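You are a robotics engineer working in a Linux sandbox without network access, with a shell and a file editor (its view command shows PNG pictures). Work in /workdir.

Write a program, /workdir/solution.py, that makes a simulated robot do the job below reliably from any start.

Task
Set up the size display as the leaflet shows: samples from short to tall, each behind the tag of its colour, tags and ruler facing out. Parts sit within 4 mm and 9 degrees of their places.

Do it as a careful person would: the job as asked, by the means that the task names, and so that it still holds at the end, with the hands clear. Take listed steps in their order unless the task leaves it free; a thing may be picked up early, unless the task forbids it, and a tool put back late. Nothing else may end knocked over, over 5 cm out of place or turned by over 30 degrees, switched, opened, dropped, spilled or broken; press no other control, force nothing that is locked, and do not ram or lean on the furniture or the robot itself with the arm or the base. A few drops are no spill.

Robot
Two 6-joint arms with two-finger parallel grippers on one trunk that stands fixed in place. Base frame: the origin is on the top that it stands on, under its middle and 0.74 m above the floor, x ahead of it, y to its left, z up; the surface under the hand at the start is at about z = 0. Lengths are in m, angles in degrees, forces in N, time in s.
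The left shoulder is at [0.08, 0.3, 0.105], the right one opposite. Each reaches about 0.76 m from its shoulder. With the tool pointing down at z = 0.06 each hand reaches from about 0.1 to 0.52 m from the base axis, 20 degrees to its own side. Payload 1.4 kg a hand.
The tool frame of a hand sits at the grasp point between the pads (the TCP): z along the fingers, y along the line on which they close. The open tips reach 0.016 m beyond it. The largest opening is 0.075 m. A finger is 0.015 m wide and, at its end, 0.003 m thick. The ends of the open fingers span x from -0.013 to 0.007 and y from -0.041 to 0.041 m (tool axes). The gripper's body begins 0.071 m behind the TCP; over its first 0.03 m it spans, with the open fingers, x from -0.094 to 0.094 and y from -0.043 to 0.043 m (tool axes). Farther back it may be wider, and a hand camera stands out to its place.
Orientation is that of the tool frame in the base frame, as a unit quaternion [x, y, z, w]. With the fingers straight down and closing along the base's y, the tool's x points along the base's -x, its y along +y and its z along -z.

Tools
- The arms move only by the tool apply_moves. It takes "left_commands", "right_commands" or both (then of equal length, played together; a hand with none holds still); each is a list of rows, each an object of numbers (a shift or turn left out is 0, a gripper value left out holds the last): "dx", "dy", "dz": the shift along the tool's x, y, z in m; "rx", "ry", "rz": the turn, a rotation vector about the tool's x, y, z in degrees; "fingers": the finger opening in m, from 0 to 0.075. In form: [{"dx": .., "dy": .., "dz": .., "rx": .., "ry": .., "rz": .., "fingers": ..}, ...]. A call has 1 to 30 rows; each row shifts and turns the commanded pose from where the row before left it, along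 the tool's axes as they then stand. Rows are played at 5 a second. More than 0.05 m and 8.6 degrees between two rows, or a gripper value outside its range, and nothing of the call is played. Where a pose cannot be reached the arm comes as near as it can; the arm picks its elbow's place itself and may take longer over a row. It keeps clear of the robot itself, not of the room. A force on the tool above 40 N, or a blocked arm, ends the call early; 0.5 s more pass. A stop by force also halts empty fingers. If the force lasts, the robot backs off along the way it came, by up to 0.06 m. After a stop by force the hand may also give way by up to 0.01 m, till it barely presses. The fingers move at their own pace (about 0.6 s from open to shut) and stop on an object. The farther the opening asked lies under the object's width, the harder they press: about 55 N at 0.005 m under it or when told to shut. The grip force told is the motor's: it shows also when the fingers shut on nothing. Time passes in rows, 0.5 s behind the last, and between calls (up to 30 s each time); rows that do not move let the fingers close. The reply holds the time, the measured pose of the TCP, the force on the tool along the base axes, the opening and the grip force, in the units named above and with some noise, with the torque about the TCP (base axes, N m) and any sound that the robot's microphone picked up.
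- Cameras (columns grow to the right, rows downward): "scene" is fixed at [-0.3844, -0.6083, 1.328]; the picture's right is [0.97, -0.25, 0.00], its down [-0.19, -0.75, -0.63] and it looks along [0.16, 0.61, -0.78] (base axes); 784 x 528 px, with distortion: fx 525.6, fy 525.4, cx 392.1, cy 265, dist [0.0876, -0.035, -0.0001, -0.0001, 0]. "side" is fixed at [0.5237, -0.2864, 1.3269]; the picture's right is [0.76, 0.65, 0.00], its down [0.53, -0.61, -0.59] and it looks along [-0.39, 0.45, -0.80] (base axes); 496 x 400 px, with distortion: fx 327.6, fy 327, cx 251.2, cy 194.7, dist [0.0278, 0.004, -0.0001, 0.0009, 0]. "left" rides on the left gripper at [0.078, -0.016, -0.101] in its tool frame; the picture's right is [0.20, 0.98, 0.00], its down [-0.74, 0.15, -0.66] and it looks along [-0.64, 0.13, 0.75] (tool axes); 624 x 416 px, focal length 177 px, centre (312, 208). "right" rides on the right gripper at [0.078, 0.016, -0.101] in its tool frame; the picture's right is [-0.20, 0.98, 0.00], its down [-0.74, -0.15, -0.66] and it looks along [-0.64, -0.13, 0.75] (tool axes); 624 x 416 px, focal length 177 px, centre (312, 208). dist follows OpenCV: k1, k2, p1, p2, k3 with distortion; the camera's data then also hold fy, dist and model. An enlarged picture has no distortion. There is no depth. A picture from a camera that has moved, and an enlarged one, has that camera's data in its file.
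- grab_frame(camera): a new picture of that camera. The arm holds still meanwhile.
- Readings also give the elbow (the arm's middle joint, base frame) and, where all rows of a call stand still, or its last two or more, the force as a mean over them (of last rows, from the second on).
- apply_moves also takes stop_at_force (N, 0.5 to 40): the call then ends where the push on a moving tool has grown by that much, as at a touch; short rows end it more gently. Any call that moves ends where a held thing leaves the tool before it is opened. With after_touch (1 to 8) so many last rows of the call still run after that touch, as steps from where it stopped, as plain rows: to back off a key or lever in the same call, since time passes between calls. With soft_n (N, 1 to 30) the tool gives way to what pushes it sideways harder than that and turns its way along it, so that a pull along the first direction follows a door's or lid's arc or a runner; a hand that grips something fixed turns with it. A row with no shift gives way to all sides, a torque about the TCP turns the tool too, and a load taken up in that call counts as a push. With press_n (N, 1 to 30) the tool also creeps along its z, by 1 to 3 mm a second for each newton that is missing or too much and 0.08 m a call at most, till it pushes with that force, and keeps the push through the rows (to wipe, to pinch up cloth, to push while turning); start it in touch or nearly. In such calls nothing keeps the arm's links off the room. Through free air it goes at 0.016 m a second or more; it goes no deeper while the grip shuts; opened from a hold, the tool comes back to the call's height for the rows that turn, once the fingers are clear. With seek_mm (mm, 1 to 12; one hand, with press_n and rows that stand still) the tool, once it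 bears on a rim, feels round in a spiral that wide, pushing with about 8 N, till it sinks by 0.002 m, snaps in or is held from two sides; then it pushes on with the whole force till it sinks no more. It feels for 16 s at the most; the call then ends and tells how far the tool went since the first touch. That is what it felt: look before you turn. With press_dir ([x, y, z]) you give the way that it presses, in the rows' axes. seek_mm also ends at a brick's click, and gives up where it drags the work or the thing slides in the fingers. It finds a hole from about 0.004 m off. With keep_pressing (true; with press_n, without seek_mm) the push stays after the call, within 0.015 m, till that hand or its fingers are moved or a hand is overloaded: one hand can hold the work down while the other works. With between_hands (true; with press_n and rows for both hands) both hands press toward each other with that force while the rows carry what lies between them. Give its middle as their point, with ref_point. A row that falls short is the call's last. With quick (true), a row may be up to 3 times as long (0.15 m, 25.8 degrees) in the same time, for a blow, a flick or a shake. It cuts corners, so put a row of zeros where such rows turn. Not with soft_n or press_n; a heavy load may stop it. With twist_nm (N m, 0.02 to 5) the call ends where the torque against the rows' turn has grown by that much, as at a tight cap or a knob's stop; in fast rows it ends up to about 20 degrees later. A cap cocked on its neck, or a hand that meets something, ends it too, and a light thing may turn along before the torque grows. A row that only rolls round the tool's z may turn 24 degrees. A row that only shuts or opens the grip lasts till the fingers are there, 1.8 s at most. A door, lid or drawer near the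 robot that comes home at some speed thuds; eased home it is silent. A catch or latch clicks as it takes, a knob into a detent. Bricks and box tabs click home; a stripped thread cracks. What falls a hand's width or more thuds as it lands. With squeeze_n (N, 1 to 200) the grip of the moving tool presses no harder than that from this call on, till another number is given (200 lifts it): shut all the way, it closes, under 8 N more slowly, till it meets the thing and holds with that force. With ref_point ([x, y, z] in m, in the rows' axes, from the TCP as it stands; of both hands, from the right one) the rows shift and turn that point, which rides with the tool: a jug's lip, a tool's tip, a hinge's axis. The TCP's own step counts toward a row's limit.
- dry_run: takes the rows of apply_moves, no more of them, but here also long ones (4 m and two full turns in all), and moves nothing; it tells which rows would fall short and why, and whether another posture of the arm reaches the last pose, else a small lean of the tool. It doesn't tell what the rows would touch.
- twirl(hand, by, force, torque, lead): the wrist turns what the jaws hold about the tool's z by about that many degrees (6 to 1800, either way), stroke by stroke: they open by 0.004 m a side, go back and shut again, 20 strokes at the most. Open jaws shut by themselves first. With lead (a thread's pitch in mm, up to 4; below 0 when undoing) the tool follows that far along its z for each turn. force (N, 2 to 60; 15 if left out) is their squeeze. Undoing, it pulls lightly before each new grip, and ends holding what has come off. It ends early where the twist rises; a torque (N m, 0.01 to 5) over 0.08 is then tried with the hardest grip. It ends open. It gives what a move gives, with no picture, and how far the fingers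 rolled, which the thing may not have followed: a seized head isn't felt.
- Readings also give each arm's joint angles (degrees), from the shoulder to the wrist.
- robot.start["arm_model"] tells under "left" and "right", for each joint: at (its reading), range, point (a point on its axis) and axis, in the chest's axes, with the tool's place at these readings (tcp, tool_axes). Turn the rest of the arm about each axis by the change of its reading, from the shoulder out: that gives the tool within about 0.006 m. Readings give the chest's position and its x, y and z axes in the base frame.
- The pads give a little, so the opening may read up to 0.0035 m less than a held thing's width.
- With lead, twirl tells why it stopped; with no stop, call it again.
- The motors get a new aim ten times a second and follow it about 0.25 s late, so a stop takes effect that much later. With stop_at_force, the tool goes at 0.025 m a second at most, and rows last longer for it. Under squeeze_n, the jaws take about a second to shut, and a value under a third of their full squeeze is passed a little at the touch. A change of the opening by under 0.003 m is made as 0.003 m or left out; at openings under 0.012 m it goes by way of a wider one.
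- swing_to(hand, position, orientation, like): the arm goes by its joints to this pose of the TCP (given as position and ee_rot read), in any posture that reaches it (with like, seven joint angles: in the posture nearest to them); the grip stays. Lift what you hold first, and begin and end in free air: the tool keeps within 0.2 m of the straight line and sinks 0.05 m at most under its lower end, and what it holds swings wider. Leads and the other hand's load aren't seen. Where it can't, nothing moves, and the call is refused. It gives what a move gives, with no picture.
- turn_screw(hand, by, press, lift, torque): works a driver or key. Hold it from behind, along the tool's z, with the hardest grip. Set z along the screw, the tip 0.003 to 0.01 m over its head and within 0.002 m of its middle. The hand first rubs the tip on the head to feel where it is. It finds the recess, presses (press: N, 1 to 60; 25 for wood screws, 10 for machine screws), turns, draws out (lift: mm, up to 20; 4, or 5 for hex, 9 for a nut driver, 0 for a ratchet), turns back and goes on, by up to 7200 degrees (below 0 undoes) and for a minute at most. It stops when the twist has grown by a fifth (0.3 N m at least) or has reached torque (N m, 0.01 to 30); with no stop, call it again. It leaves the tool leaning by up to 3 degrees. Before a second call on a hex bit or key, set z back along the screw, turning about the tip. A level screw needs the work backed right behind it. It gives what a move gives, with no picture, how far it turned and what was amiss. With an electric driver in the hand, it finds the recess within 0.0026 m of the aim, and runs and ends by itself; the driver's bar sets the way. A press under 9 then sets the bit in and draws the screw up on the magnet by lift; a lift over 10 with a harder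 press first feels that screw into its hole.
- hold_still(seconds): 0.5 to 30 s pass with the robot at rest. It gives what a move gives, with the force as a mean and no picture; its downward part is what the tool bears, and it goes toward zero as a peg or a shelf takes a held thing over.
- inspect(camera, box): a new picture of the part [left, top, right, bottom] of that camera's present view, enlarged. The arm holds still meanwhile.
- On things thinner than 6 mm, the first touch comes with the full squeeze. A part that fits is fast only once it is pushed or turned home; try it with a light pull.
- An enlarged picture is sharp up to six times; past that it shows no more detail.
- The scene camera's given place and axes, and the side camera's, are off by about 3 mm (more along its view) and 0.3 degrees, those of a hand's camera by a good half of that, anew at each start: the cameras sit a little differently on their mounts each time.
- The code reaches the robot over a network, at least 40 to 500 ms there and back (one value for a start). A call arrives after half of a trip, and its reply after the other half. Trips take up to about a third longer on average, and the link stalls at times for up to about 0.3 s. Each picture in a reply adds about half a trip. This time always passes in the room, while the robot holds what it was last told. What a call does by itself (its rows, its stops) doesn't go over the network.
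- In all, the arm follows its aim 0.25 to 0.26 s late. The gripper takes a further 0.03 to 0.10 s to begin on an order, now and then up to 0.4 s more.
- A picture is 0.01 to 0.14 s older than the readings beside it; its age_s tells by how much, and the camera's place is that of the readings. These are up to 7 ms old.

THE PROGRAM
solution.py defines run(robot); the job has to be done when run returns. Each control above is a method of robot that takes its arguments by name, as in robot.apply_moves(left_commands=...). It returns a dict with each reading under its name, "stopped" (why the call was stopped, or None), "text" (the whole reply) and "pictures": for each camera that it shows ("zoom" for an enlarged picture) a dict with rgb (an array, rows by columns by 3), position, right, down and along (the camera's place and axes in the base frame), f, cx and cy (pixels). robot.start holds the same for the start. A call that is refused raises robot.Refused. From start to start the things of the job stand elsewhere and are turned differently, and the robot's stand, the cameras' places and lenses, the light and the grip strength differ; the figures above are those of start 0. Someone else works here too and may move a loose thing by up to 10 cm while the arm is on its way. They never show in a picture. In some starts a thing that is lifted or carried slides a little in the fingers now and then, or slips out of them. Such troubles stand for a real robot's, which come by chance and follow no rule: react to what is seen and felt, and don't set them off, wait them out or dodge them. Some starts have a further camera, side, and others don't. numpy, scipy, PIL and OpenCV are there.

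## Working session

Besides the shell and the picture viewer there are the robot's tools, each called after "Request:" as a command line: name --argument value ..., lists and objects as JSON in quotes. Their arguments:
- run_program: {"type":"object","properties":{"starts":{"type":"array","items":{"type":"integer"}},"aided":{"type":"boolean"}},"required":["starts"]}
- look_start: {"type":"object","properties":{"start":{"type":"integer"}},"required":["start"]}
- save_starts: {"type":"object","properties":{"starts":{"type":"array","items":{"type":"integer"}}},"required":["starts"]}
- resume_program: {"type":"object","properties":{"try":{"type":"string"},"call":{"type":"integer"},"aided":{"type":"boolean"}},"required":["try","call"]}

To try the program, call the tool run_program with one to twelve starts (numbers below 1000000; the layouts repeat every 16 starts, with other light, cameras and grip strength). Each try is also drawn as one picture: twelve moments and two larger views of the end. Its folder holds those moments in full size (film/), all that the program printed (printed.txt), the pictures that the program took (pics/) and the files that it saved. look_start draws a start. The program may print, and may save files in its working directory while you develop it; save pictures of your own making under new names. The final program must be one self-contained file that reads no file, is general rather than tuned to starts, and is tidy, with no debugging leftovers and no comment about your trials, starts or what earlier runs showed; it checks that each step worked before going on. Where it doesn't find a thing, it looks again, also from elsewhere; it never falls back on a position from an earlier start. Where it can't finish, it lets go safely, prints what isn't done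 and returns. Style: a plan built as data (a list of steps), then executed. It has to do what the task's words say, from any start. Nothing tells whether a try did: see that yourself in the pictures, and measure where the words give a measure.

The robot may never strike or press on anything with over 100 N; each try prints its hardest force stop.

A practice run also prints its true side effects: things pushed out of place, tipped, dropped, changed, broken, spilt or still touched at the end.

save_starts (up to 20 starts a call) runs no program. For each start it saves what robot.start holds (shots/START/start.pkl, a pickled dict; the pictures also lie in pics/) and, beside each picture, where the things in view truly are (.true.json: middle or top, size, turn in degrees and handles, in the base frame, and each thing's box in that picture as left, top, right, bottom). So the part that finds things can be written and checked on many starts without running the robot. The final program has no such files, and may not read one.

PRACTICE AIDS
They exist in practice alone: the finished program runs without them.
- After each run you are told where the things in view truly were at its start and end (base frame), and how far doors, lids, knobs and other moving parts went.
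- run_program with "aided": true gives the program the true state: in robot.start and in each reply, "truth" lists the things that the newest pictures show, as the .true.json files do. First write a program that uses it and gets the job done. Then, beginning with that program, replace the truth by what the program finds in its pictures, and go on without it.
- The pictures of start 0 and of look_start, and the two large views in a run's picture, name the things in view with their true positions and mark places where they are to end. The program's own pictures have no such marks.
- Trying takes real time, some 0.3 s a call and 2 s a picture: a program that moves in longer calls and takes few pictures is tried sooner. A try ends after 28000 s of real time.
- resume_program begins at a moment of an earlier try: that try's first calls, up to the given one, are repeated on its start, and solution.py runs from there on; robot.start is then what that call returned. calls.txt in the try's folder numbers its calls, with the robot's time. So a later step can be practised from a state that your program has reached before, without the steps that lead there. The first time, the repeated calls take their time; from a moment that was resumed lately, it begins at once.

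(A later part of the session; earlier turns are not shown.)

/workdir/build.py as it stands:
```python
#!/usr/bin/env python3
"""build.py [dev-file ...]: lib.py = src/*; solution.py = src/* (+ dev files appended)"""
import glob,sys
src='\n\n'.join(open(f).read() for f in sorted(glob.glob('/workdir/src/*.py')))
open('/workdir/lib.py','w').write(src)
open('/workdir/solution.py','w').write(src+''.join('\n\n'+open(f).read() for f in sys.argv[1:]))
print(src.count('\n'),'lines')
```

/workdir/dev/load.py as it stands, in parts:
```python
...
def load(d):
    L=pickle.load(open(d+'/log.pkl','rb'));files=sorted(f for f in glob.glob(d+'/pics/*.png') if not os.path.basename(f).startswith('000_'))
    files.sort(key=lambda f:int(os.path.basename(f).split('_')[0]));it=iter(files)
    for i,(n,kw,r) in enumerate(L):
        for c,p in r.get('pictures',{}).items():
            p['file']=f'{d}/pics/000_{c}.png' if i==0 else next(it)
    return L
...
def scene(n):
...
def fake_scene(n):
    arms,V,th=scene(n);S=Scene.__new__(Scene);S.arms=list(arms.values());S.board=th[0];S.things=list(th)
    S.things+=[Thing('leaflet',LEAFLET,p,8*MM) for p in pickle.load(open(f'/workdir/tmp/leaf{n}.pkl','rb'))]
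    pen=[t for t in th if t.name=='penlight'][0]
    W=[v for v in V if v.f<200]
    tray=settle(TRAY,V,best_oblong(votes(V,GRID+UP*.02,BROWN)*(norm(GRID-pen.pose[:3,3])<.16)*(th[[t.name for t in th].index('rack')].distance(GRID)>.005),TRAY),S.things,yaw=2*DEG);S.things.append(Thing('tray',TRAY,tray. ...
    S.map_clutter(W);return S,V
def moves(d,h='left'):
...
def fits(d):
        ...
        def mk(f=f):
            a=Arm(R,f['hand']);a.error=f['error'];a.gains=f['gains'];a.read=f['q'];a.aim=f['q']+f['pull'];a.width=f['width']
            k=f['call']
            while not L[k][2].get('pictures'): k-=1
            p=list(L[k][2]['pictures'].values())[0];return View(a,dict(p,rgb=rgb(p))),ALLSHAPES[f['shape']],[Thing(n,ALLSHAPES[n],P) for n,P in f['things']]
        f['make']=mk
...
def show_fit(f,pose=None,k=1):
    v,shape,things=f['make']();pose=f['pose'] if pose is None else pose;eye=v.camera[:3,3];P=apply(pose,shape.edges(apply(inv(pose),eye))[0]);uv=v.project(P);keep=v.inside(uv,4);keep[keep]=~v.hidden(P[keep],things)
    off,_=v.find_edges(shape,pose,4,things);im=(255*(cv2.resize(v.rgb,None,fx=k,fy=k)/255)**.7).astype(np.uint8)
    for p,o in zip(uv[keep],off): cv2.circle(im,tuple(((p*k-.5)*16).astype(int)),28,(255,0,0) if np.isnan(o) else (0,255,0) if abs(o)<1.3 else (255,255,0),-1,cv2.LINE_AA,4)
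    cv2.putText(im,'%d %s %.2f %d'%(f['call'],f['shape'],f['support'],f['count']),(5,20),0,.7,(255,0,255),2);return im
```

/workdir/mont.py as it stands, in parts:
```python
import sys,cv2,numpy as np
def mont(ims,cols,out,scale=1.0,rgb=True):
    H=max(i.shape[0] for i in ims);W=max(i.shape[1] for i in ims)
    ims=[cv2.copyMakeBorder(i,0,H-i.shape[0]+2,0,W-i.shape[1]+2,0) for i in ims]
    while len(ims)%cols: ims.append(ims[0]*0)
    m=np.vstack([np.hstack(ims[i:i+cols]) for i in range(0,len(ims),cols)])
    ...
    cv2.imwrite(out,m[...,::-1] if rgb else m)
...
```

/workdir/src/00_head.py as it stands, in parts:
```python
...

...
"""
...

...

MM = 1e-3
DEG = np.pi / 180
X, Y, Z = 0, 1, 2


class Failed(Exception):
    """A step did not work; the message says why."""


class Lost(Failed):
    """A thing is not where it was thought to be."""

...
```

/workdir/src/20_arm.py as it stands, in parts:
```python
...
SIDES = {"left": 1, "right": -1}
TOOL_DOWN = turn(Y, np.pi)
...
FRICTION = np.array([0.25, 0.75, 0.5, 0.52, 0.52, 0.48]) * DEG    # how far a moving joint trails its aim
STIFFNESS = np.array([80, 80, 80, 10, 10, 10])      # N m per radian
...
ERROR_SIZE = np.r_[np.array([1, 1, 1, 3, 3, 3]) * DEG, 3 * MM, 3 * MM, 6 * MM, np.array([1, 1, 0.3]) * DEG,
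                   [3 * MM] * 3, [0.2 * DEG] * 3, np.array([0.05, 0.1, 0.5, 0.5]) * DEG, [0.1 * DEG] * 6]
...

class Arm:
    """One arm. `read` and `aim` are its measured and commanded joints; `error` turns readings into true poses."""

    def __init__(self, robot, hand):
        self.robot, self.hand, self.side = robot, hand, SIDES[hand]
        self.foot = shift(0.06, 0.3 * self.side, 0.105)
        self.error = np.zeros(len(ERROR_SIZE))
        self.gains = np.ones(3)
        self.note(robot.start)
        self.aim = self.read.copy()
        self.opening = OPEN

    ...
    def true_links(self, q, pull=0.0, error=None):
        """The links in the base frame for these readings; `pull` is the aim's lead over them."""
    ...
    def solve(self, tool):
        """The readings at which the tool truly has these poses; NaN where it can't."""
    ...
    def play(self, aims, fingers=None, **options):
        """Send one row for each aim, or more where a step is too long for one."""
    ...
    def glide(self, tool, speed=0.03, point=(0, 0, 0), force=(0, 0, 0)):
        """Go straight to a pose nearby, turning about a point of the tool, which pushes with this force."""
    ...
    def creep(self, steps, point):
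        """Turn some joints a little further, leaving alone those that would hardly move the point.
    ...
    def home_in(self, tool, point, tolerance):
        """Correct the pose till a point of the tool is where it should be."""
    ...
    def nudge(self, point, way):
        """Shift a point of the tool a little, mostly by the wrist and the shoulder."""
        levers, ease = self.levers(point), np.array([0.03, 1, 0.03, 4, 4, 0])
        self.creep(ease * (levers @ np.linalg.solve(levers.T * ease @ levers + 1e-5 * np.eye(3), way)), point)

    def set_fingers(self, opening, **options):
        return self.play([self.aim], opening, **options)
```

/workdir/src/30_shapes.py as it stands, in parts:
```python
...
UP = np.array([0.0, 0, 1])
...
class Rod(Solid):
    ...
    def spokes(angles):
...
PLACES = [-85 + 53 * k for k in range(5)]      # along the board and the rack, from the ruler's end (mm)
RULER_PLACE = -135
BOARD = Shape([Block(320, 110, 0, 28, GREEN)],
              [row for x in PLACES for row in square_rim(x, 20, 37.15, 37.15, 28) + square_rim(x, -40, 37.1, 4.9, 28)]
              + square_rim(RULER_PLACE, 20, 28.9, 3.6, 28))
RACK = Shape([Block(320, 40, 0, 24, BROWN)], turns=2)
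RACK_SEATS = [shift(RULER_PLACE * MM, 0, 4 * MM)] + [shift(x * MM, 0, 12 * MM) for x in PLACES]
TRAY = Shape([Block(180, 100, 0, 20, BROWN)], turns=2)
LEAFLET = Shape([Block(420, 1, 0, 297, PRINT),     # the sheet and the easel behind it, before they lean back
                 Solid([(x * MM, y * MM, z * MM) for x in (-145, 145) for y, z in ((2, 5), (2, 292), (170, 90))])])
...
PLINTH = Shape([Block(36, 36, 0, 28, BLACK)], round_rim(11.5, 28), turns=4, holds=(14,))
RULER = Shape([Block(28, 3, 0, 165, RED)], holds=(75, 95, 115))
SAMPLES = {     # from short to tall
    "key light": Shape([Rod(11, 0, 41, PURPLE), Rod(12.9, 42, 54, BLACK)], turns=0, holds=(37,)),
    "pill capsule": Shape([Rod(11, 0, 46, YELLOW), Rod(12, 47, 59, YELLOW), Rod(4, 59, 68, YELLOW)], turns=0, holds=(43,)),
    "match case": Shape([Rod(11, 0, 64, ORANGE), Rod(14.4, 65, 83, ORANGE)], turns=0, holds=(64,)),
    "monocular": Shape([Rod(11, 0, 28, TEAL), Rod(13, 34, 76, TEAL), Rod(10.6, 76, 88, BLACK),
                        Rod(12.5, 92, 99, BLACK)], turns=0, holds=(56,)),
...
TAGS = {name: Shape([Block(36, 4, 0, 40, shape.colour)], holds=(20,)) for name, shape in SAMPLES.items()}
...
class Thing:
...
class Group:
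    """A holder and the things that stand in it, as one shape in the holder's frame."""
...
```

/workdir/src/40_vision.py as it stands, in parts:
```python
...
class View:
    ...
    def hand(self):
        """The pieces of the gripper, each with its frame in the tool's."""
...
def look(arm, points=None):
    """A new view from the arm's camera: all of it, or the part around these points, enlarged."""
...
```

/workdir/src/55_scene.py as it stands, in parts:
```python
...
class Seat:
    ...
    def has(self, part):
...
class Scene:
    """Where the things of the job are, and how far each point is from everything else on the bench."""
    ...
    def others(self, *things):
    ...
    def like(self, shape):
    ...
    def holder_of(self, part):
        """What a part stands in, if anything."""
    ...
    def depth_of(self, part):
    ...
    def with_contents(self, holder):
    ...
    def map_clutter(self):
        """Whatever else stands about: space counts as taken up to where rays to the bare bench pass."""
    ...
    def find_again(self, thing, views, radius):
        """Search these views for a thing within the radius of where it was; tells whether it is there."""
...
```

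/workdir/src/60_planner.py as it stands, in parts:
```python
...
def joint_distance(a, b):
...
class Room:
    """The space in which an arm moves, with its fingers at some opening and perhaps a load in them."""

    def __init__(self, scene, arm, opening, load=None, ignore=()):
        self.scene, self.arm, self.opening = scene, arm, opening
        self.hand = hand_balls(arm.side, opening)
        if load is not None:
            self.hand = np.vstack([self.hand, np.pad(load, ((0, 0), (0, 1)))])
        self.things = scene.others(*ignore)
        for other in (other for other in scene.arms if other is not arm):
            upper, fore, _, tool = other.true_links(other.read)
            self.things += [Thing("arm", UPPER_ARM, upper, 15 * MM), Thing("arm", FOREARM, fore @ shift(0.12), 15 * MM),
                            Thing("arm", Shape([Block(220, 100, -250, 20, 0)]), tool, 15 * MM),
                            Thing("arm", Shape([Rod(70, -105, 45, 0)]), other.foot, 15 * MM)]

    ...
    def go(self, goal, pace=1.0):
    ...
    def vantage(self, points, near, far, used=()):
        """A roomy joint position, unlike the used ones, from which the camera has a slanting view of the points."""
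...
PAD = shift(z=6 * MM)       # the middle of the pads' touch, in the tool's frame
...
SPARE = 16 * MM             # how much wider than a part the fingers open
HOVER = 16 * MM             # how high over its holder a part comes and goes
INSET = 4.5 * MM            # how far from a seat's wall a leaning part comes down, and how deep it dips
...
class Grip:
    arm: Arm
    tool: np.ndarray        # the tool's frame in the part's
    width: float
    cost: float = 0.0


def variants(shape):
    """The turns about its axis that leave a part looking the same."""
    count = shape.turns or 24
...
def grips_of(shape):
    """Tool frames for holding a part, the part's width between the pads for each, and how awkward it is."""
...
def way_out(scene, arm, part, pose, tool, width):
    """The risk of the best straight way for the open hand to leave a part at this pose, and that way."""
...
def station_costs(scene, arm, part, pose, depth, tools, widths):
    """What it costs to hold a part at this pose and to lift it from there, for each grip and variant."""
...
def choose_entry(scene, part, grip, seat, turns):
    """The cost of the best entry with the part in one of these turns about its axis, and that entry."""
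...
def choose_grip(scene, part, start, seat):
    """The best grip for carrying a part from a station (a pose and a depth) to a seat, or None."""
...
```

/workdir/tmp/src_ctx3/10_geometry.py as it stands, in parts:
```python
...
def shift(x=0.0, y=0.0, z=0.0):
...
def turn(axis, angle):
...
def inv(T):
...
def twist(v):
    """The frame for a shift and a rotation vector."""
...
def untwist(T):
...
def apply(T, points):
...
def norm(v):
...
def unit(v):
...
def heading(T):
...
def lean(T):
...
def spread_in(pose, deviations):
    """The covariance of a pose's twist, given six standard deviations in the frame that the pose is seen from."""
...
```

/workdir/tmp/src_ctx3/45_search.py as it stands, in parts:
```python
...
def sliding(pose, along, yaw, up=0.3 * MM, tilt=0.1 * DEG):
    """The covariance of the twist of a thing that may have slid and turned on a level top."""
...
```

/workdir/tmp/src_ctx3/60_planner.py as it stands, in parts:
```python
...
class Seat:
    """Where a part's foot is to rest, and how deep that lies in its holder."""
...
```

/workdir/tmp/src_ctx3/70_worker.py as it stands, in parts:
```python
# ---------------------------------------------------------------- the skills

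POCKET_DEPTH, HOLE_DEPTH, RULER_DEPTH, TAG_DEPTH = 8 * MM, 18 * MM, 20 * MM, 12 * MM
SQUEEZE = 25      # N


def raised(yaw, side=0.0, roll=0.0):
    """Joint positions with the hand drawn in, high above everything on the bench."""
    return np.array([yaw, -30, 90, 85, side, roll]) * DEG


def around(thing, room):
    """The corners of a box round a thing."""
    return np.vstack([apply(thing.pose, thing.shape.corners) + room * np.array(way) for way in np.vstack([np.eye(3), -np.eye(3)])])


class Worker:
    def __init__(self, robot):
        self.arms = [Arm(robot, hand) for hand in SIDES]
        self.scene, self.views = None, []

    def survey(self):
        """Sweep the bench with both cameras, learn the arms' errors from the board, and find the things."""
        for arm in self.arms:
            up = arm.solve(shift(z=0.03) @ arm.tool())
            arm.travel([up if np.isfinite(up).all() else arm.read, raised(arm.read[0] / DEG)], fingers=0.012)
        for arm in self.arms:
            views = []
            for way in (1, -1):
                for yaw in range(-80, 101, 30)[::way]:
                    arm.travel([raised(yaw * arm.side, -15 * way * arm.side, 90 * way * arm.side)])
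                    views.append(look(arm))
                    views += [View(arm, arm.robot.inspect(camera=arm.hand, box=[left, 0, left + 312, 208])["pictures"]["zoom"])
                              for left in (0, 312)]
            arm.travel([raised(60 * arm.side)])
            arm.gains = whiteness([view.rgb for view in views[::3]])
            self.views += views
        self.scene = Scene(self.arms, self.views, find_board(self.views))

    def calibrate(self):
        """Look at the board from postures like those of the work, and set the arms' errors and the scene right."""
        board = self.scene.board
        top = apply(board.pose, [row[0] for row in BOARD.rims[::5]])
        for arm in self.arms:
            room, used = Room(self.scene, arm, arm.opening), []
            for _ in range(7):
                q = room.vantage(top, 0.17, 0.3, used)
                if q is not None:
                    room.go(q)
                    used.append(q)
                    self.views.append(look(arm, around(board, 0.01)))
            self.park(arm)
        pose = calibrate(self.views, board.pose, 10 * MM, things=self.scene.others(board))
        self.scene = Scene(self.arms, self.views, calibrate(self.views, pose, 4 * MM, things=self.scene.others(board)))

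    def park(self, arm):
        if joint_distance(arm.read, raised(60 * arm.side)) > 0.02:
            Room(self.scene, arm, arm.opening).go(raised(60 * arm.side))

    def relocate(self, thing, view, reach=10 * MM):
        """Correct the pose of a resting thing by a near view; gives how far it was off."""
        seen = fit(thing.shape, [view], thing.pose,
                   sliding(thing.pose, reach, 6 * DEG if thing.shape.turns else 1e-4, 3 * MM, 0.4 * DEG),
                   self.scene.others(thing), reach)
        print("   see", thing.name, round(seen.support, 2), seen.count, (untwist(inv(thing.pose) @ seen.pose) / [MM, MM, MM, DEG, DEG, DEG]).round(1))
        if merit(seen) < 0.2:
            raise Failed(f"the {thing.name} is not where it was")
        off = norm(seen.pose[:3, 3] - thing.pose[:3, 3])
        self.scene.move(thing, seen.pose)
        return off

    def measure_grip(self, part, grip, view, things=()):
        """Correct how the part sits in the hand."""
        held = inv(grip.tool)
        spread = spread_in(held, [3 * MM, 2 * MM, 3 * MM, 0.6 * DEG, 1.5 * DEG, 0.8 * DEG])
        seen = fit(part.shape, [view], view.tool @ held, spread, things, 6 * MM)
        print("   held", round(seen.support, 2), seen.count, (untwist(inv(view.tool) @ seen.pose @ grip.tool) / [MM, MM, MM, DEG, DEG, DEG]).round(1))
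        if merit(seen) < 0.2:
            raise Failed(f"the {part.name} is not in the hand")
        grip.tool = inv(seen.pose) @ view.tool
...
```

```bash
cd /workdir; python3 - <<'E'
def sub(f,a,b):
    s=open(f).read();assert s.count(a)==1,(f,a,s.count(a));open(f,'w').write(s.replace(a,b))
sub('src/20_arm.py','''        """Shift a point of the tool a little, mostly by the wrist and the shoulder."""
        levers, ease = self.levers(point), np.array([0.03, 1, 0.03, 4, 4, 0])
        self.creep(ease * (levers @ np.linalg.solve(levers.T * ease @ levers + 1e-5 * np.eye(3), way)), point)
''','''        """Shift a point of the tool a little, mostly by wrist and shoulder. The big joints never ease off upward."""
        levers, ease = self.levers(point), np.array([0.03, 1, 0.03, 4, 4, 0])
        steps = ease * (levers @ np.linalg.solve(levers.T * ease @ levers + 1e-5 * np.eye(3), way))
        steps[1:3] *= steps[1:3] * levers[1:3, Z] < 0
        self.creep(steps, point)
''')
sub('src/00_head.py','X, Y, Z = 0, 1, 2\n','X, Y, Z = 0, 1, 2\nU = np.array([MM] * 3 + [DEG] * 3)  # dbg\n')
s=open('src/70_worker.py').read()
i=s.index('    def survey(');j=s.index('    def calibrate(')
survey=s[i:j]
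open('src/70_worker.py','w').write('''# ---------------------------------------------------------------- the skills

SQUEEZE = 30      # N


def raised(yaw, side=0.0, roll=0.0):
    """Joint positions with the hand drawn in, high above everything on the bench."""
    return np.array([yaw, -30, 90, 85, side, roll]) * DEG


def around(thing, room):
    """The corners of a box round a thing."""
    return np.vstack([apply(thing.pose, thing.shape.corners) + room * np.array(way) for way in np.vstack([np.eye(3), -np.eye(3)])])


@dataclass
class Load:
    """A part that is in a hand, and the seat that it is meant for."""
    part: Thing
    grip: Grip
    seat: Seat


class Worker:
    def __init__(self, robot):
        self.arms = [Arm(robot, hand) for hand in SIDES]
        self.scene, self.views, self.load = None, [], None
        self.arm = self.arms[0]     # the one that is out over the bench
        self.placed = []

'''+survey+'''    def calibrate(self):
        """Look at the board from postures like those of the work, and set the arms' errors and the scene right."""
        board = self.scene.board
        top = apply(board.pose, [row[0] for row in BOARD.rims[::5]])
        for arm in self.arms[::-1]:
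            self.views += [look(arm, around(board, 0.01)) for _ in self.walk_round(arm, top, 0.17, 0.3, 7)]
        things = self.scene.others(board)
        pose = calibrate(self.views, board.pose, 10 * MM, things=things)
        self.scene = Scene(self.arms, self.views, calibrate(self.views, pose, 4 * MM, things=things))

    def room(self, arm):
        if self.load and self.load.grip.arm is arm:
            return Room(self.scene, arm, arm.width, apply(inv(self.load.grip.tool), self.load.part.shape.skin))
        return Room(self.scene, arm, arm.opening)

    def park(self, arm):
        if joint_distance(arm.read, raised(60 * arm.side)) > 0.02:
            self.room(arm).go(raised(60 * arm.side))

    def use(self, arm):
        if arm is not self.arm:
            self.park(self.arm)
            self.arm = arm

    def walk_round(self, arm, points, near, far, count):
        """Stop at several places from which the arm's camera sees these points."""
        self.use(arm)
        room, used = self.room(arm), []
        for _ in range(count):
            q = room.vantage(points, near, far, used)
            if q is not None:
                room.go(q)
                used.append(q)
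                yield

    def seek(self, thing, radius):
        """Look for a thing round the place where it was, from several sides; tells whether it is found."""
        middle = apply(thing.pose, thing.shape.corners.mean(0))
        ring = middle + Rod.spokes(np.arange(8) * np.pi / 4) * (radius + thing.shape.radius)
        arm = self.load.grip.arm if self.load else min(self.arms, key=lambda arm: norm(arm.foot[:3, 3] - middle))
        views = []
        for _ in self.walk_round(arm, np.vstack([middle, (middle + ring) / 2]), 0.16 + radius / 2, 0.26 + radius / 2, 5):
            views.append(look(arm, np.vstack([ring, around(thing, 0.01)])))
            if len(views) >= 3 and self.scene.find_again(thing, views, radius):
                return True
        return False

    def settle_doubts(self):
        """Take a closer look at the glimpses of parts that are still missing."""
        while self.scene.doubts:
            part = self.scene.doubts.pop(0)
            if len(self.scene.like(part.shape)) < (len(PLACES) if part.shape is PLINTH else 1):
                self.seek(part, 0.03)

    def in_hand(self):
        if not self.load:
            return []
        self.load.part.pose = self.load.grip.arm.tool() @ inv(self.load.grip.tool)
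        return [self.load.part]

    def relocate(self, thing, view, reach=10 * MM, tilt=0.4 * DEG):
        """Correct the pose of a resting thing and its contents by a near view; gives how far it was off."""
        group = self.scene.with_contents(thing)
        spread = sliding(thing.pose, reach, 6 * DEG if thing.shape.turns else 1e-4, 3 * MM, tilt)
        seen = fit(Group(group), [view], thing.pose, spread, self.scene.others(*group) + self.in_hand(), reach)
        print("   see", thing.name, round(seen.support, 2), seen.count, untwist(inv(thing.pose) @ seen.pose) / U)  # dbg
        if seen.support < 0.45 or seen.count < 12:
            raise Lost(thing)
        off = norm(seen.pose[:3, 3] - thing.pose[:3, 3])
        self.scene.move(thing, seen.pose)
        return off

    def measure_grip(self, view):
        """Correct how the part sits in the hand."""
        part, grip = self.load.part, self.load.grip
        held = inv(grip.tool)
        for slid in (1, 3):
            spread = spread_in(held, [3 * MM * slid, 2 * MM, 3 * MM * slid, 0.6 * DEG, 1.5 * DEG * slid ** 2, 0.8 * DEG])
            seen = fit(part.shape, [view], view.tool @ held, spread, self.scene.things, 6 * MM * slid)
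            print("   held", round(seen.support, 2), seen.count, untwist(inv(view.tool) @ seen.pose @ grip.tool) / U)  # dbg
            if seen.support > 0.6:
                break
        if seen.support > 0.4:
            grip.tool = inv(seen.pose) @ view.tool

    def take(self, part, grip, seat):
        arm, opening = grip.arm, grip.width + SPARE
        holder = self.scene.holder_of(part)
        self.use(arm)
        if arm.opening > opening:
            arm.set_fingers(opening)
        for _ in range(3):
            tool = part.pose @ grip.tool
            way = way_out(self.scene, arm, part, part.pose, tool, grip.width)[1]
            if way is None:
                raise Failed(f"no room to take the {part.name}")
            self.room(arm).go(arm.solve(shift(*way) @ tool))
            if arm.opening < opening:
                arm.set_fingers(opening)
            if holder and part.shape.turns == 1:
                off = self.relocate(holder, look(arm))
                self.relocate(holder, look(arm, around(part, 0.05)), 4 * MM)
            else:
                off = self.relocate(part, look(arm, around(part, 0.025)))
            if off < 7 * MM:
                break
        tool, depth = part.pose @ grip.tool, self.scene.depth_of(part)
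        arm.glide(shift(*way * 0.75) @ tool)
        arm.glide(shift(*way * 0.08) @ tool)
        arm.home_in(tool, PAD[:3, 3], 1.5 * MM)
        print("   land", untwist(inv(tool) @ arm.tool()) / U)  # dbg
        arm.set_fingers(0, squeeze_n=SQUEEZE)
        print("   width", arm.width / MM, grip.width / MM)  # dbg
        if not grip.is_shut_on_part():
            arm.set_fingers(opening)
            arm.glide(shift(*way) @ tool)
            raise Lost(part)
        grip.tool = inv(part.pose) @ arm.tool() @ shift(y=apply(inv(arm.tool()), apply(tool, PAD[:3, 3]))[Y])
        self.scene.things.remove(part)
        self.load = Load(part, grip, seat)
        self.lift(depth + HOVER)
        self.measure_grip(look(arm, around(self.in_hand()[0], 0.012)))

    def lift(self, height):
        self.arm.glide(shift(z=height) @ self.arm.tool(self.arm.read))

    def sight(self, seat):
        """Measure the seat's holder and the part in the hand in one picture."""
        place = Thing("seat", PLINTH, seat.pose)
        view = look(self.arm, np.vstack([around(self.in_hand()[0], 0.008), around(place, 0.04)]))
        self.measure_grip(view)
        self.relocate(seat.holder, view, 5 * MM)

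    def insert(self):
        """Dip the part's toe into the seat, draw it to the wall, stand the part up there and press it home."""
        part, grip, arm = self.load.part, self.load.grip, self.arm
        cost, entry = choose_entry(self.scene, part, grip, self.load.seat, variants(part.shape))
        if np.isinf(cost):
            raise Failed(f"no room to set the {part.name} in")
        seat = entry.seat
        print("  entry", round(cost, 2), entry.toe / MM, entry.slant / DEG, "in tool", unit(entry.inset) @ grip.tool[:3, :3])  # dbg
        for _ in range(3):
            self.room(arm).go(arm.solve(entry.pose(HOVER) @ grip.tool))
            if self.relocate(seat.holder, look(arm), 12 * MM) < 8 * MM:
                break
        self.sight(seat)
        arm.glide(entry.pose(5 * MM) @ grip.tool)
        self.sight(seat)
        toe = apply(inv(grip.tool), entry.toe)
        wall = apply(entry.pose(0, 0), entry.toe)
        toward = -seat.pose[:3, :3] @ (np.sign(entry.inset) if part.shape.turns else unit(entry.inset))

        def off():
            return apply(arm.tool(), toe) - wall

        def dbg(tag):  # dbg
            print("    ", tag, off() @ seat.pose[:3, :3] / MM, untwist(inv(seat.pose) @ arm.tool() @ inv(grip.tool))[3:] / DEG, (arm.aim - arm.read) / DEG)  # dbg

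        arm.home_in(entry.pose(2 * MM) @ grip.tool, toe, 0.8 * MM)
        dbg("over")
        arm.nudge(toe, -UP * (off()[Z] + INSET))
        dbg("dip ")
        for _ in range(2):
            arm.nudge(toe, (3 * MM * toward - off()) * [1, 1, 0] - UP * np.clip(off()[Z] + INSET, 0, 0.5 * MM))
            dbg("wall")
        if norm(off()[:2]) > 4.5 * MM:
            raise Failed(f"the {part.name} missed its seat")
        upright = shift(*off() * [1, 1, 0]) @ seat.pose @ grip.tool
        arm.glide(shift(z=max(seat.depth + off()[Z] - 3 * MM, 0)) @ upright, 0.015, toe, 1.2 * toward - 2.5 * UP)
        dbg("up  ")
        arm.glide(shift(*off() * [1, 1, 0] - 0.5 * MM * toward) @ seat.pose @ grip.tool, 0.015, toe, -4 * UP)
        dbg("home")
        for _ in range(2):
            if self.in_hand()[0].pose[Z, 3] - seat.pose[Z, 3] > 2 * MM:
                arm.wiggle(toe, -2 * UP)
                dbg("wigg")
        if self.in_hand()[0].pose[Z, 3] - seat.pose[Z, 3] > 3.5 * MM:
            raise Failed(f"the {part.name} did not go in")

    def release(self):
        """Let go of the part and look where it stands."""
        part, grip, arm = self.in_hand()[0], self.load.grip, self.arm
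        holder = self.load.seat.holder
        arm.play([arm.read, arm.read])
        arm.set_fingers(grip.width + SPARE)
        self.load = None
        tool = arm.tool(arm.read)
        way = way_out(self.scene, arm, part, part.pose, shift(z=2 * MM) @ tool, grip.width)[1]
        arm.glide(shift(*UP * 0.03 if way is None else way) @ tool, 0.05)
        view = look(arm, around(part, 0.04))
        self.scene.things.append(part)
        self.relocate(holder, view, 5 * MM)
        self.relocate(part, view, 3 * MM, 3 * DEG)

    def stops_for(self, part, seat):
        """Seats in which a part can wait while the hand takes a new grip."""
        seats = [seat] + [Seat(rack, local, RACK.height - local[Z, 3]) for rack in self.scene.like(RACK)
                          for local in (RACK_SEATS[:1] if part.shape is RULER else RACK_SEATS[1:])]
        return [Seat(stop.holder, stop.local @ turn(Z, yaw), stop.depth) for stop in seats for yaw in (0, np.pi)
                if all(norm((stop.pose - thing.pose)[:3, 3]) > 0.01 for thing in self.scene.others(part, stop.holder))]

    def choose(self, shape, seat):
        """The part of this shape to take next, the grip, and where to take it: to the seat or to a stop on the way."""
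        parts = [part for part in self.scene.like(shape) if part not in self.placed]
        starts = [(part, (part.pose, self.scene.depth_of(part))) for part in parts]
        moves = [(grip.cost, part, grip, seat) for part, start in starts if (grip := choose_grip(self.scene, part, start, seat))]
        for part, start in () if moves else starts:
            for stop in self.stops_for(part, seat):
                if (second := choose_grip(self.scene, part, (stop.pose, stop.depth), seat)) and (
                        first := choose_grip(self.scene, part, start, stop)):
                    moves.append((first.cost + second.cost, part, first, stop))
        if not moves:
            raise Failed("it is out of reach" if parts else "it was not found")
        return min(moves, key=lambda move: move[0])[1:]

    def recover(self, trouble):
        """Get clear after something went wrong, and find what is lost."""
        lost = trouble.thing if isinstance(trouble, Lost) else None
        if self.load and not self.load.grip.is_shut_on_part():
            lost, self.load = self.in_hand()[0], None
        if self.load:
            rim = self.load.seat.pose[Z, 3] + self.load.seat.depth
            self.lift(max(rim + HOVER - self.in_hand()[0].pose[Z, 3], 0))
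        if lost and not self.seek(lost, 0.13) and lost.shape.holds and lost in self.scene.things:
            self.scene.things.remove(lost)

    def set_up(self, shape, seat):
        """Get a part of this shape into the seat, in several attempts if need be."""
        trouble = None
        for _ in range(8):
            try:
                if trouble:
                    print("  TROUBLE", trouble)  # dbg
                    self.recover(trouble)
                if not self.load:
                    if found := [part for part in self.scene.like(shape) if seat.has(part)]:
                        found[0].pose = seat.pose
                        self.placed.append(found[0])
                        return
                    move = self.choose(shape, seat)
                    print("  take", move[0].name, move[0].pose[:3, 3] / MM, move[1].arm.hand, round(move[1].cost, 2), round(lean(move[1].tool @ TOOL_DOWN) / DEG), move[2] is seat)  # dbg
                    self.take(*move)
                self.insert()
                self.release()
                trouble = None
            except Failed as failure:
                trouble = failure
        raise Failed(trouble or "it does not stay in its place")
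''')
sub('src/60_planner.py','''    width: float
    cost: float = 0.0
''','''    width: float
    cost: float = 0.0

    def is_shut_on_part(self):
        return abs(self.arm.width - self.width + 1 * MM) < min(4 * MM, self.width / 2)
''')
sub('src/20_arm.py','''    def set_fingers(''','''    def wiggle(self, point, force):
        """Circle the wrist a little while a point of the tool pushes harder by this force."""
        aim = self.aim + self.levers(point) @ force / STIFFNESS
        phase = np.arange(12)[:, None] * np.pi / 2 + [0, 0, 0, 0, np.pi / 2, np.pi / 4]
        self.play([*aim + np.sin(phase) * FRICTION * [0, 0, 0, 4, 4, 2.5], aim, aim])

    def set_fingers(''')
open('src/80_plan.py','w').write('''# ---------------------------------------------------------------- the plan

@dataclass
class Step:
    """A part, and its place on the board: x and y, and the heights of the seat's floor and rim (mm)."""
    what: str
    shape: Shape
    x: float
    y: float
    floor: float
    rim: float

    def seat(self, board):
        return Seat(board, shift(self.x * MM, self.y * MM, self.floor * MM), (self.rim - self.floor) * MM)


PLAN = ([Step(f"plinth {k + 1}", PLINTH, x, 20, 20, 28) for k, x in enumerate(PLACES)]
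        + [Step(name, shape, x, 20, 30, 48) for (name, shape), x in zip(SAMPLES.items(), PLACES)]
        + [Step("ruler", RULER, RULER_PLACE, 20, 8, 28)]
        + [Step(f"{name}'s tag", shape, x, -40, 16, 28) for (name, shape), x in zip(TAGS.items(), PLACES)])


def run(robot):
    worker = Worker(robot)
    worker.survey()
    worker.calibrate()
    worker.settle_doubts()
    for step in PLAN:
        print("STEP", step.what)  # dbg
        try:
            worker.set_up(step.shape, step.seat(worker.scene.board))
        except Failed as failure:
            print(f"Not done: the {step.what}, as {failure}")
            if worker.load:
                break
    worker.park(worker.arm)
''')
E
cat > dev/hook.py <<'E'
import pickle as _pickle, traceback as _tb, builtins as _b, sys as _sys
_TR=[];_NOW=[0]
def print(*a):
    s=' '.join(map(str,a));_TR.append('%d '%_NOW[0]+s)
    if s.startswith('Not done'): _b.print(s)
class _Logger:
    def __init__(s, robot):
        s.r, s.start, s.Refused, s.log = robot, robot.start, robot.Refused, []
        s.keep('start', {}, robot.start)
    def keep(s, name, kw, reply):
        r = {k: v for k, v in reply.items() if k != 'text' or name in ('dry_run',) or kw.get('press_n') or reply.get('stopped')}
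        r['pictures'] = {c: {k: v for k, v in p.items() if k != 'rgb'} for c, p in reply.get('pictures', {}).items()}
        s.log.append((name, kw, r));_NOW[0]=len(s.log)-1
    def __getattr__(s, name):
        def call(**kw):
            try: reply = getattr(s.r, name)(**kw)
            except s.Refused as e:
                s.log.append((name, kw, dict(refused=str(e)))); raise
            s.keep(name, kw, reply); return reply
        return call
_fit=fit;NOTES=[];_FITS=[]
def _nm(shape): return ([k for k,s in ALLSHAPES.items() if s is shape]+[None])[0]
def fit(shape,views,pose,spread,things=(),reach=.008,slack=0.0,anchor=None):
    f=_fit(shape,views,pose,spread,things,reach,slack,anchor)
    who=_sys._getframe(1).f_code.co_name
    if len(views)==1 and who not in('calibrate','settle','<genexpr>','find_board'):
        v=views[0];nm=[(_nm(m.shape),m.pose) for m in shape.members] if isinstance(shape,Group) else _nm(shape)
        if nm: _FITS.append(dict(call=_NOW[0],who=who,shape=nm,start=pose,pose=f.pose,spread=spread,reach=reach,support=f.support,count=f.count,hand=v.arm.hand,q=v.q,pull=v.pull,width=v.width,error=v.arm.error.copy(),gains=v.arm.gains,
            things=[(_nm(t.shape),t.pose) for t in things if _nm(t.shape)]))
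    return f
ALLSHAPES=dict(board=BOARD,rack=RACK,tray=TRAY,leaflet=LEAFLET,plinth=PLINTH,ruler=RULER,**SAMPLES,**{k+' tag':s for k,s in TAGS.items()})
_run = run
def run(robot):
    np.set_printoptions(precision=1,suppress=True,linewidth=170)
    L = _Logger(robot)
    try: _run(L)
    except Exception: print(_tb.format_exc()[-1500:]);_b.print(_tb.format_exc()[-200:])
    finally:
        _pickle.dump(L.log, open('log.pkl', 'wb')); _pickle.dump(NOTES, open('notes.pkl', 'wb')); _pickle.dump(_FITS, open('fits.pkl', 'wb')); open('trace.txt','w').write('\n'.join(_TR)+'\n')
        _b.print('troubles',sum('TROUBLE' in t for t in _TR))
E
python3 - <<'E'
f='/workdir/dev/load.py';s=open(f).read()
s=s.replace("ALLSHAPES[f['shape']],[Thing","(ALLSHAPES[f['shape']] if isinstance(f['shape'],str) else Group([Thing(n,ALLSHAPES[n],P) for n,P in f['shape']])),[Thing")
s=s.replace("(f['call'],f['shape'],f['support']","(f['call'],f['shape'] if isinstance(f['shape'],str) else f['shape'][0][0],f['support']")
s=s.replace("S.map_clutter(W);return","S.wide=W;S.map_clutter();return")
open(f,'w').write(s)
E
cat dev/t_plan.py dev/t_fake.py; python3 build.py dev/hook.py
```

```text
from load import *
import time
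def desc(g,pose):
    T=pose@g.tool;q=g.arm.solve(T);L=g.tool
    return '%s t%+d%s c%.1f'%(g.arm.hand[0],round(np.degrees(np.arctan2(-L[2,0],-L[2,2]))*-1),'' if g.width<.03 or g.width==.036 else '',g.cost)
def job(n):
    S=pickle.load(open(f'/workdir/tmp/fake{n}.pkl','rb'));B=S.board;P={t.name:t for t in S.things}
    pl=[t for t in S.things if t.shape.turns==4];steps=[(p,Seat(B,shift(x*MM,.02,.018),.01)) for p,x in zip(pl,PLACES)]
    steps+=[(P[k],Seat(p,shift(z=.008),.02)) for k,p in zip(SAMPLES,pl)]+[(P['ruler'],Seat(B,shift(-.135,.02,.008),.02))]
    steps+=[(P[k+' tag'],Seat(B,shift(x*MM,-.04,.016),.012)) for k,x in zip(SAMPLES,PLACES)]
    out=[];t0=time.time()
    for part,seat in steps:
        g=choose_grip(S,part,(part.pose,S.depth_of(part)),(seat.pose,seat.depth))
        if g is None: out.append(part.name+' NONE')
        else:
            a=g.arm;s=desc(g,part.pose)+('E' if part.shape.turns==1 and g.width>.01 else '')
            try:
                T=part.pose@g.tool;w=way_out(S,a,part,part.pose,T,g.width)[1];q=a.solve(shift(*w)@T);r1=Room(S,a,g.width+SPARE).route(q)
                a.read=a.solve(shift(z=S.depth_of(part)+HOVER)@T)
                c=station_costs(S,a,part,seat.pose,seat.depth,g.tool[None],np.array([g.width]))[0];pose=seat.pose@variants(part.shape)[c.argmin()];T=pose@g.tool
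                r2=Room(S,a,g.width,apply(inv(g.tool),part.shape.skin),[part]).route(a.solve(shift(z=seat.depth+HOVER)@T))
                a.read=a.solve(shift(*way_out(S,a,part,pose,T,g.width)[1])@T);s+=' %d%d'%(len(r1),len(r2))
                part.pose=seat.pose
                if a.side<0 or n in(5,11,12): q=np.array([60*a.side,-30,90,85,0,0])*DEG;Room(S,a,g.width+SPARE).route(q);a.read=q
            except Failed as e: s+=' '+str(e)
            out.append(s)
        part.pose=seat.pose
    print(n,' | '.join(out),'  %ds'%(time.time()-t0),flush=True)
for n in map(int,sys.argv[1:]): job(n)
from load import *
for n in map(int,sys.argv[1:]):
    S,V=fake_scene(n)
    for a in S.arms: a.robot=None
    pickle.dump(S,open(f'/workdir/tmp/fake{n}.pkl','wb'))
    im=cv2.applyColorMap((S.heights/.27*255).astype(np.uint8),cv2.COLORMAP_TURBO)[...,::-1].copy();im[S.heights==0]=235;im=cv2.resize(im,None,fx=2,fy=2,interpolation=cv2.INTER_NEAREST)
    for t in S.things:
        c=((apply(t.pose,t.shape.corners)[:,:2]-GRID[0,0,:2])/CLUTTER_CELL+.5)*2;cv2.polylines(im,[cv2.convexHull(c[:,::-1].astype(np.int32))],True,(0,0,0))
    cv2.imwrite(f'/workdir/tmp/map{n:02d}.png',im[::-1,::-1,::-1][:,20:-40])
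1681 lines
```

```bash
cd /workdir; export OMP_NUM_THREADS=1; python3 - <<'E'
def sub(f,a,b):
    s=open(f).read();assert s.count(a)==1,(f,a,s.count(a));open(f,'w').write(s.replace(a,b))
sub('src/70_worker.py','''        grip.tool = inv(part.pose) @ arm.tool() @ shift(y=apply(inv(arm.tool()), apply(tool, PAD[:3, 3]))[Y])
''','''        grip.tool = grip.tool @ twist(untwist(inv(tool) @ arm.tool()) * [1, 0, 1, 0, 1, 0])     # the pads square up the rest
''')
E
cat > dev/t_plan.py <<'E'
from load import *
import time,lib
lib.print=lambda *a:None
def job(n):
    S=pickle.load(open(f'/workdir/tmp/fake{n}.pkl','rb'));B=S.board
    for t in S.things:
        t.shape={'board':BOARD}.get(t.name) or ALLSHAPES[t.name]
    W=Worker.__new__(Worker);W.scene=S;W.arms=S.arms;W.arm=S.arms[0];W.load=None;W.placed=[]
    for a in S.arms:
        a.read=raised(60*a.side);a.opening=.012
        def travel(w,pace=1,a=a): a.read=w[-1]
        a.travel=travel
    out=[];t0=time.time()
    for step in PLAN:
        seat=step.seat(B)
        try:
            while True:
                part,g,to=W.choose(step.shape,seat);a=g.arm;W.use(a);a.opening=g.width+SPARE;a.width=g.width
                T=part.pose@g.tool;w=way_out(S,a,part,part.pose,T,g.width)[1];W.room(a).go(a.solve(shift(*w)@T))
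                a.read=a.solve(shift(z=S.depth_of(part)+HOVER)@T);S.things.remove(part);W.load=Load(part,g,to)
                c,e=choose_entry(S,part,g,to,variants(part.shape));W.room(a).go(a.solve(e.pose(HOVER)@g.tool))
                part.pose=e.seat.pose;S.things.append(part);W.load=None;T=part.pose@g.tool
                a.read=a.solve(shift(*way_out(S,a,part,part.pose,T,g.width)[1])@T)
                out.append('%s%d%s %.1f/%d'%(a.hand[0],lean(g.tool@TOOL_DOWN)/DEG,'E' if part.shape.turns==1 and g.width>.01 else '',g.cost,norm(e.slant)/DEG)+('' if to is seat else ' VIA'))
                if to is seat: W.placed.append(part);break
        except Failed as e: out.append(step.what+' '+str(e));W.load=None
    print(n,'|'.join(out),' %ds'%(time.time()-t0),flush=True)
for n in map(int,sys.argv[1:]): job(n)
E
python3 build.py dev/hook.py; cd dev; (python3 t_plan.py 0 1 2 3 4 5 6 7 > ../tmp/p0.txt 2>&1 &); python3 t_plan.py 8 9 10 11 12 13 14 15 2>&1 | tail -12; sleep 15; cat ../tmp/p0.txt
```

```text
1681 lines
8 l15 1.5/12|l7 1.7/12|l32 2.5/12|l7 2.5/12|l7 3.0/12|l7 1.2/18|l32 1.0/18|l15 0.8/18|l15 1.0/18|l24 0.9/18|l24 5.3/21|l0 3.8/16|l15 5.9/10|l32 3.6/10|monocular's tag it is out of reach|penlight's tag it is out of reach  26s
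9 l15 1.5/12|l15 1.7/12|l7 1.8/12|l24 2.0/12|l15 1.7/12|l24 1.0/18|l15 0.9/18|l24 0.9/18|l15 1.2/18|l24 0.9/18|l24E 1.5/21|l0 2.3/21|l7 2.1/21|l24 2.5/21|l15 3.3/21|l15 2.9/21  17s
10 l7 1.5/12|l15 1.6/12|l15 1.6/12|l7 1.6/12|l0 2.3/12|l15 0.9/18|l15 0.8/18|l15 0.8/18|l32 1.1/18|l15 0.9/18|l40 1.2/21|l7 2.4/21|l7 2.1/21|l7 2.6/21|l15 3.2/21|l24 2.1/21  17s
11 l7 1.5/12|l15 1.6/12|l15 1.7/12|l24 1.8/12|l32 1.9/12|l64 5.0/18|pill capsule it is out of reach|l15 0.8/18|l32 1.2/18|l48 1.2/18|l32 1.2/21|l7 1.8/21|l24 1.8/21|l32 2.2/21|l32 3.5/21|l32E 4.2/21  15s
12 l7 1.5/12|l15 1.6/12|l32 1.9/12|l32 2.6/12|l31 5.1/12|key light it is out of reach|l7 0.8/18|l15 1.0/18|l32 1.3/18|l32 1.0/18|l15 1.1/21|l7 1.8/21|l24 1.8/21|l32 2.2/21|l32 3.5/21|l24E 3.8/21  15s
13 l7 1.5/12|l7 1.6/12|l7 1.6/12|l15 1.7/12|l40 3.2/12|l7 0.8/18|l7 0.9/18|l15 0.8/18|l7 0.9/18|l15 0.9/18|l15 1.2/21|l7 1.9/21|l7 2.1/21|l32 2.2/21|l24 3.8/21|l15 2.5/21  21s
14 l7 1.5/12|l15 1.6/12|l7 1.6/12|l32 1.9/12|l24 2.7/12|l0 0.9/18|l0 0.8/18|l7 0.8/18|l7 0.8/18|l24 0.9/18|l15 1.2/21|l7 1.9/21|l7 2.1/21|l32 2.2/21|l24 3.7/21|l15 2.2/21  19s
15 l15 1.5/12|l7 1.7/12|l15 1.7/12|l15 1.8/12|l15 2.0/12|l24 0.9/18|l24 1.0/18|l15 0.9/18|l15 1.1/18|l24 0.9/18|l32E 1.4/21|l7 2.0/21|l7 2.1/21|l32 2.2/21|l7 4.2/21|l7 3.8/21  19s
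0 l7 1.5/12|l7 1.6/12|l7 1.6/12|l15 1.7/12|l24 2.8/12|l24 0.9/18|l7 0.8/18|l7 0.8/18|l7 0.8/18|l24 0.9/18|l7E 1.5/21|l7 1.9/21|l24 1.9/21|l32 2.2/21|l32 3.5/21|l7 3.2/21  17s
1 l7 1.5/12|l7 1.6/12|l7 1.6/12|l7 1.6/12|l15 1.7/12|l7 0.8/18|l15 0.8/18|l7 0.9/18|l7 0.9/18|l24 0.9/18|l7E 1.3/21|l7 1.9/21|l24 1.8/21|l32 2.2/21|l32 3.5/21|l7 3.6/21  16s
2 l7 1.5/12|l15 1.6/12|l7 1.7/12|l7 1.8/12|l32 2.5/12|l15 0.8/18|l7 0.7/18|l7 0.8/18|l40 1.1/18|l24 0.9/18|l15 1.4/21|l7 4.4/16|l15 2.8/16|l15 3.8/10|l24 4.9/10|l15 2.3/21  23s
3 l7 1.5/12|l15 1.7/12|l7 1.8/12|l7 2.2/12|l32 2.8/12|l7 0.8/18|l15 0.9/18|l7 0.8/18|l7 0.9/18|l15 0.9/18|l32E 3.0/21 VIA|l0 1.6/21|l0 2.6/16|pill capsule's tag it is out of reach|l24 2.8/16|l7 6.2/10|l15 3.3/21  33s
4 l7 1.5/12|l7 1.6/12|l15 1.6/12|l15 1.7/12|l40 2.8/12|l24 1.1/18|l0 0.8/18|l7 1.1/18|l15 0.9/18|l15 0.9/18|l15 1.2/21|l7 1.9/21|l7 2.1/21|l32 2.2/21|l24 3.8/21|l15 2.3/21  19s
5 l7 1.5/12|l15 1.7/12|l15 1.6/12|l24 2.0/12|l31 5.0/12|l24 1.0/18|pill capsule it is out of reach|l7 1.0/18|l15 1.0/18|l40 1.0/18|l15 1.1/21|l7 1.8/21|l24 1.8/21|l32 2.2/21|l32 3.5/21|l15E 3.9/21  15s
6 l15 1.6/12|l15 1.6/12|l15 1.7/12|l15 1.9/12|l32 2.0/12|l15 0.8/18|l24 0.9/18|l15 0.8/18|l24 1.1/18|l24 0.9/18|l24E 1.5/21|l0 2.2/21|l7 2.1/21|l15 2.5/21|l15 3.2/21|l15 2.3/21  15s
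7 l15 1.5/12|l15 1.6/12|l7 1.9/12|l32 3.3/12|plinth 5 it is out of reach|l32 1.1/18|l7 0.9/18|l15 0.8/18|l15 0.9/18|l24 0.8/18|l15E 1.4/21|l7 1.9/21|l15 2.0/21|l32 2.2/21|l32 3.5/21|l32E 4.2/21  17s
```

```bash
cd /workdir; export OMP_NUM_THREADS=1; python3 - <<'E'
def sub(f,a,b):
    s=open(f).read();assert s.count(a)==1,(f,a,s.count(a));open(f,'w').write(s.replace(a,b))
sub('src/60_planner.py','other.true_links(other.read)','other.true_links(other.parked)')
sub('src/60_planner.py','''    """The space in which an arm moves, with its fingers at some opening and perhaps a load in them."""''','''    """The space in which an arm moves while the other is parked, with its fingers at some opening and perhaps a load."""''')
sub('src/70_worker.py','''def raised(yaw, side=0.0, roll=0.0):
    """Joint positions with the hand drawn in, high above everything on the bench."""
    return np.array([yaw, -30, 90, 85, side, roll]) * DEG


''','')
sub('src/20_arm.py','''class Arm:''','''def raised(yaw, side=0.0, roll=0.0):
    """Joint positions with the hand drawn in, high above everything on the bench."""
    return np.array([yaw, -30, 90, 85, side, roll]) * DEG


class Arm:''')
sub('src/20_arm.py','''        self.error = np.zeros(len(ERROR_SIZE))
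''','''        self.parked = raised(60 * self.side)
        self.error = np.zeros(len(ERROR_SIZE))
''')
s=open('src/70_worker.py').read().replace('raised(60 * arm.side)','arm.parked');open('src/70_worker.py','w').write(s)
sub('dev/t_plan.py','a.read=raised(60*a.side);','a.read=a.parked=raised(60*a.side);')
E
python3 build.py dev/hook.py; cd dev; cat > t_why3.py <<'E'
from load import *
n=int(sys.argv[1]);name=sys.argv[2]
S=pickle.load(open(f'/workdir/tmp/fake{n}.pkl','rb'));B=S.board
for a in S.arms: a.read=a.parked=raised(60*a.side)
for t in S.things: t.shape={'board':BOARD}.get(t.name) or ALLSHAPES[t.name]
done=[]
for step in PLAN:
    part=[t for t in S.like(step.shape) if t not in done][0];seat=step.seat(B)
    if step.what==name: break
    part.pose=seat.pose;done.append(part)
print(seat.pose[:3,3],part.pose[:3,3]);a=S.arms[0]
tools,widths,awk=grips_of(part.shape)
first,last=(station_costs(S,a,part,*st,tools,widths)[:,0] for st in ((part.pose,S.depth_of(part)),(seat.pose,seat.depth)))
for k in range(len(tools)):
    if not np.isfinite([first[k],last[k]]).any(): continue
    g=Grip(a,tools[k],widths[k]);s='%2d w%.0f h%4.0f z%s first %.1f last %.1f'%(k,widths[k]/MM,heading(tools[k])/DEG,tools[k][:3,2].round(2),first[k],last[k])
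    if np.isfinite(last[k]):
        c,e=choose_entry(S,part,g,seat,[np.eye(4)]);s+=' entry %.1f %s q%s out %.1f'%(c,(e.slant/DEG).round(),(a.solve(seat.pose@tools[k])/DEG).round(),way_out(S,a,part,seat.pose,seat.pose@tools[k],widths[k])[0])
    print(s)
E
python3 t_why3.py 8 "penlight's tag"; python3 t_plan.py 5 7 11 12
```

```text
1682 lines
[0.513 0.475 0.016] [0.25  0.351 0.012]
 6 w4 h 180 z[-0.53  0.   -0.85] first 0.5 last inf
 7 w4 h 180 z[-0.41  0.   -0.91] first 0.3 last inf
 8 w4 h 180 z[-0.28  0.   -0.96] first 0.3 last inf
 9 w4 h 180 z[-0.14  0.   -0.99] first 0.3 last inf
10 w4 h 180 z[ 0.  0. -1.] first 0.3 last inf
11 w4 h 180 z[ 0.14  0.   -0.99] first 0.3 last inf
12 w4 h 180 z[ 0.28  0.   -0.96] first 0.3 last inf
13 w4 h 180 z[ 0.41  0.   -0.91] first 0.7 last inf
28 w36 h -90 z[-0.   -0.41 -0.91] first 0.7 last inf
29 w36 h -90 z[-0.   -0.28 -0.96] first 0.3 last inf
30 w36 h -90 z[-0.   -0.14 -0.99] first 0.3 last inf
31 w36 h -90 z[ 0.  0. -1.] first 0.3 last inf
32 w36 h -90 z[ 0.    0.14 -0.99] first 0.4 last inf
48 w4 h  -0 z[ 0.53 -0.   -0.85] first 0.5 last inf
49 w4 h  -0 z[ 0.41 -0.   -0.91] first 0.4 last inf
50 w4 h  -0 z[ 0.28 -0.   -0.96] first 0.3 last inf
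51 w4 h  -0 z[ 0.14 -0.   -0.99] first 0.3 last 2.9 entry inf [20. -9.  0.] q[  14.   45.   60.   74.    8. -106.] out 2.7
52 w4 h  -0 z[-0.  0. -1.] first 0.3 last inf
53 w4 h  -0 z[-0.14  0.   -0.99] first 0.3 last inf
54 w4 h  -0 z[-0.28  0.   -0.96] first 0.3 last inf
55 w4 h  -0 z[-0.41  0.   -0.91] first 0.2 last inf
56 w4 h  -0 z[-0.53  0.   -0.85] first 0.3 last inf
57 w4 h  -0 z[-0.64  0.   -0.77] first 0.5 last inf
58 w4 h  -0 z[-0.74  0.   -0.67] first 1.8 last inf
5 l7 1.5/12|l15 1.7/12|l15 1.6/12|l24 2.0/12|l31 5.0/12|r24 0.9/18|r24 0.9/18|r32 1.1/18|r15 1.0/18|r15 0.9/18|l15 1.1/21|l7 1.9/21|l24 1.8/21|r15 2.2/21|r15 3.1/21|r40 3.4/21  18s
7 l15 1.5/12|l15 1.6/12|l7 1.9/12|l32 3.3/12|plinth 5 it is out of reach|l32 1.1/18|l7 0.9/18|l15 0.8/18|l15 0.9/18|l24 0.8/18|l15E 1.4/21|l7 1.9/21|l15 2.0/21|l32 2.2/21|l32 3.5/21|r40 3.5/21  18s
11 l7 1.5/12|l15 1.6/12|r24 1.7/12|l24 1.7/12|l32 1.9/12|r24 0.9/18|r24 0.9/18|r15 0.9/18|r15 1.0/18|r24 0.9/18|l32 1.2/21|l7 1.9/21|l24 1.8/21|r15 2.2/21|r15 3.1/21|r40 3.4/21  14s
12 l7 1.5/12|l15 1.6/12|l32 1.9/12|l32 2.6/12|l31 5.1/12|r40 1.9/18|l7 0.9/18|l15 1.0/18|r7 0.9/18|r15 0.8/18|l24 1.2/21|l7 1.9/21|l24 1.8/21|r7 2.2/21|r15 3.1/21|r40 3.4/21  20s
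```

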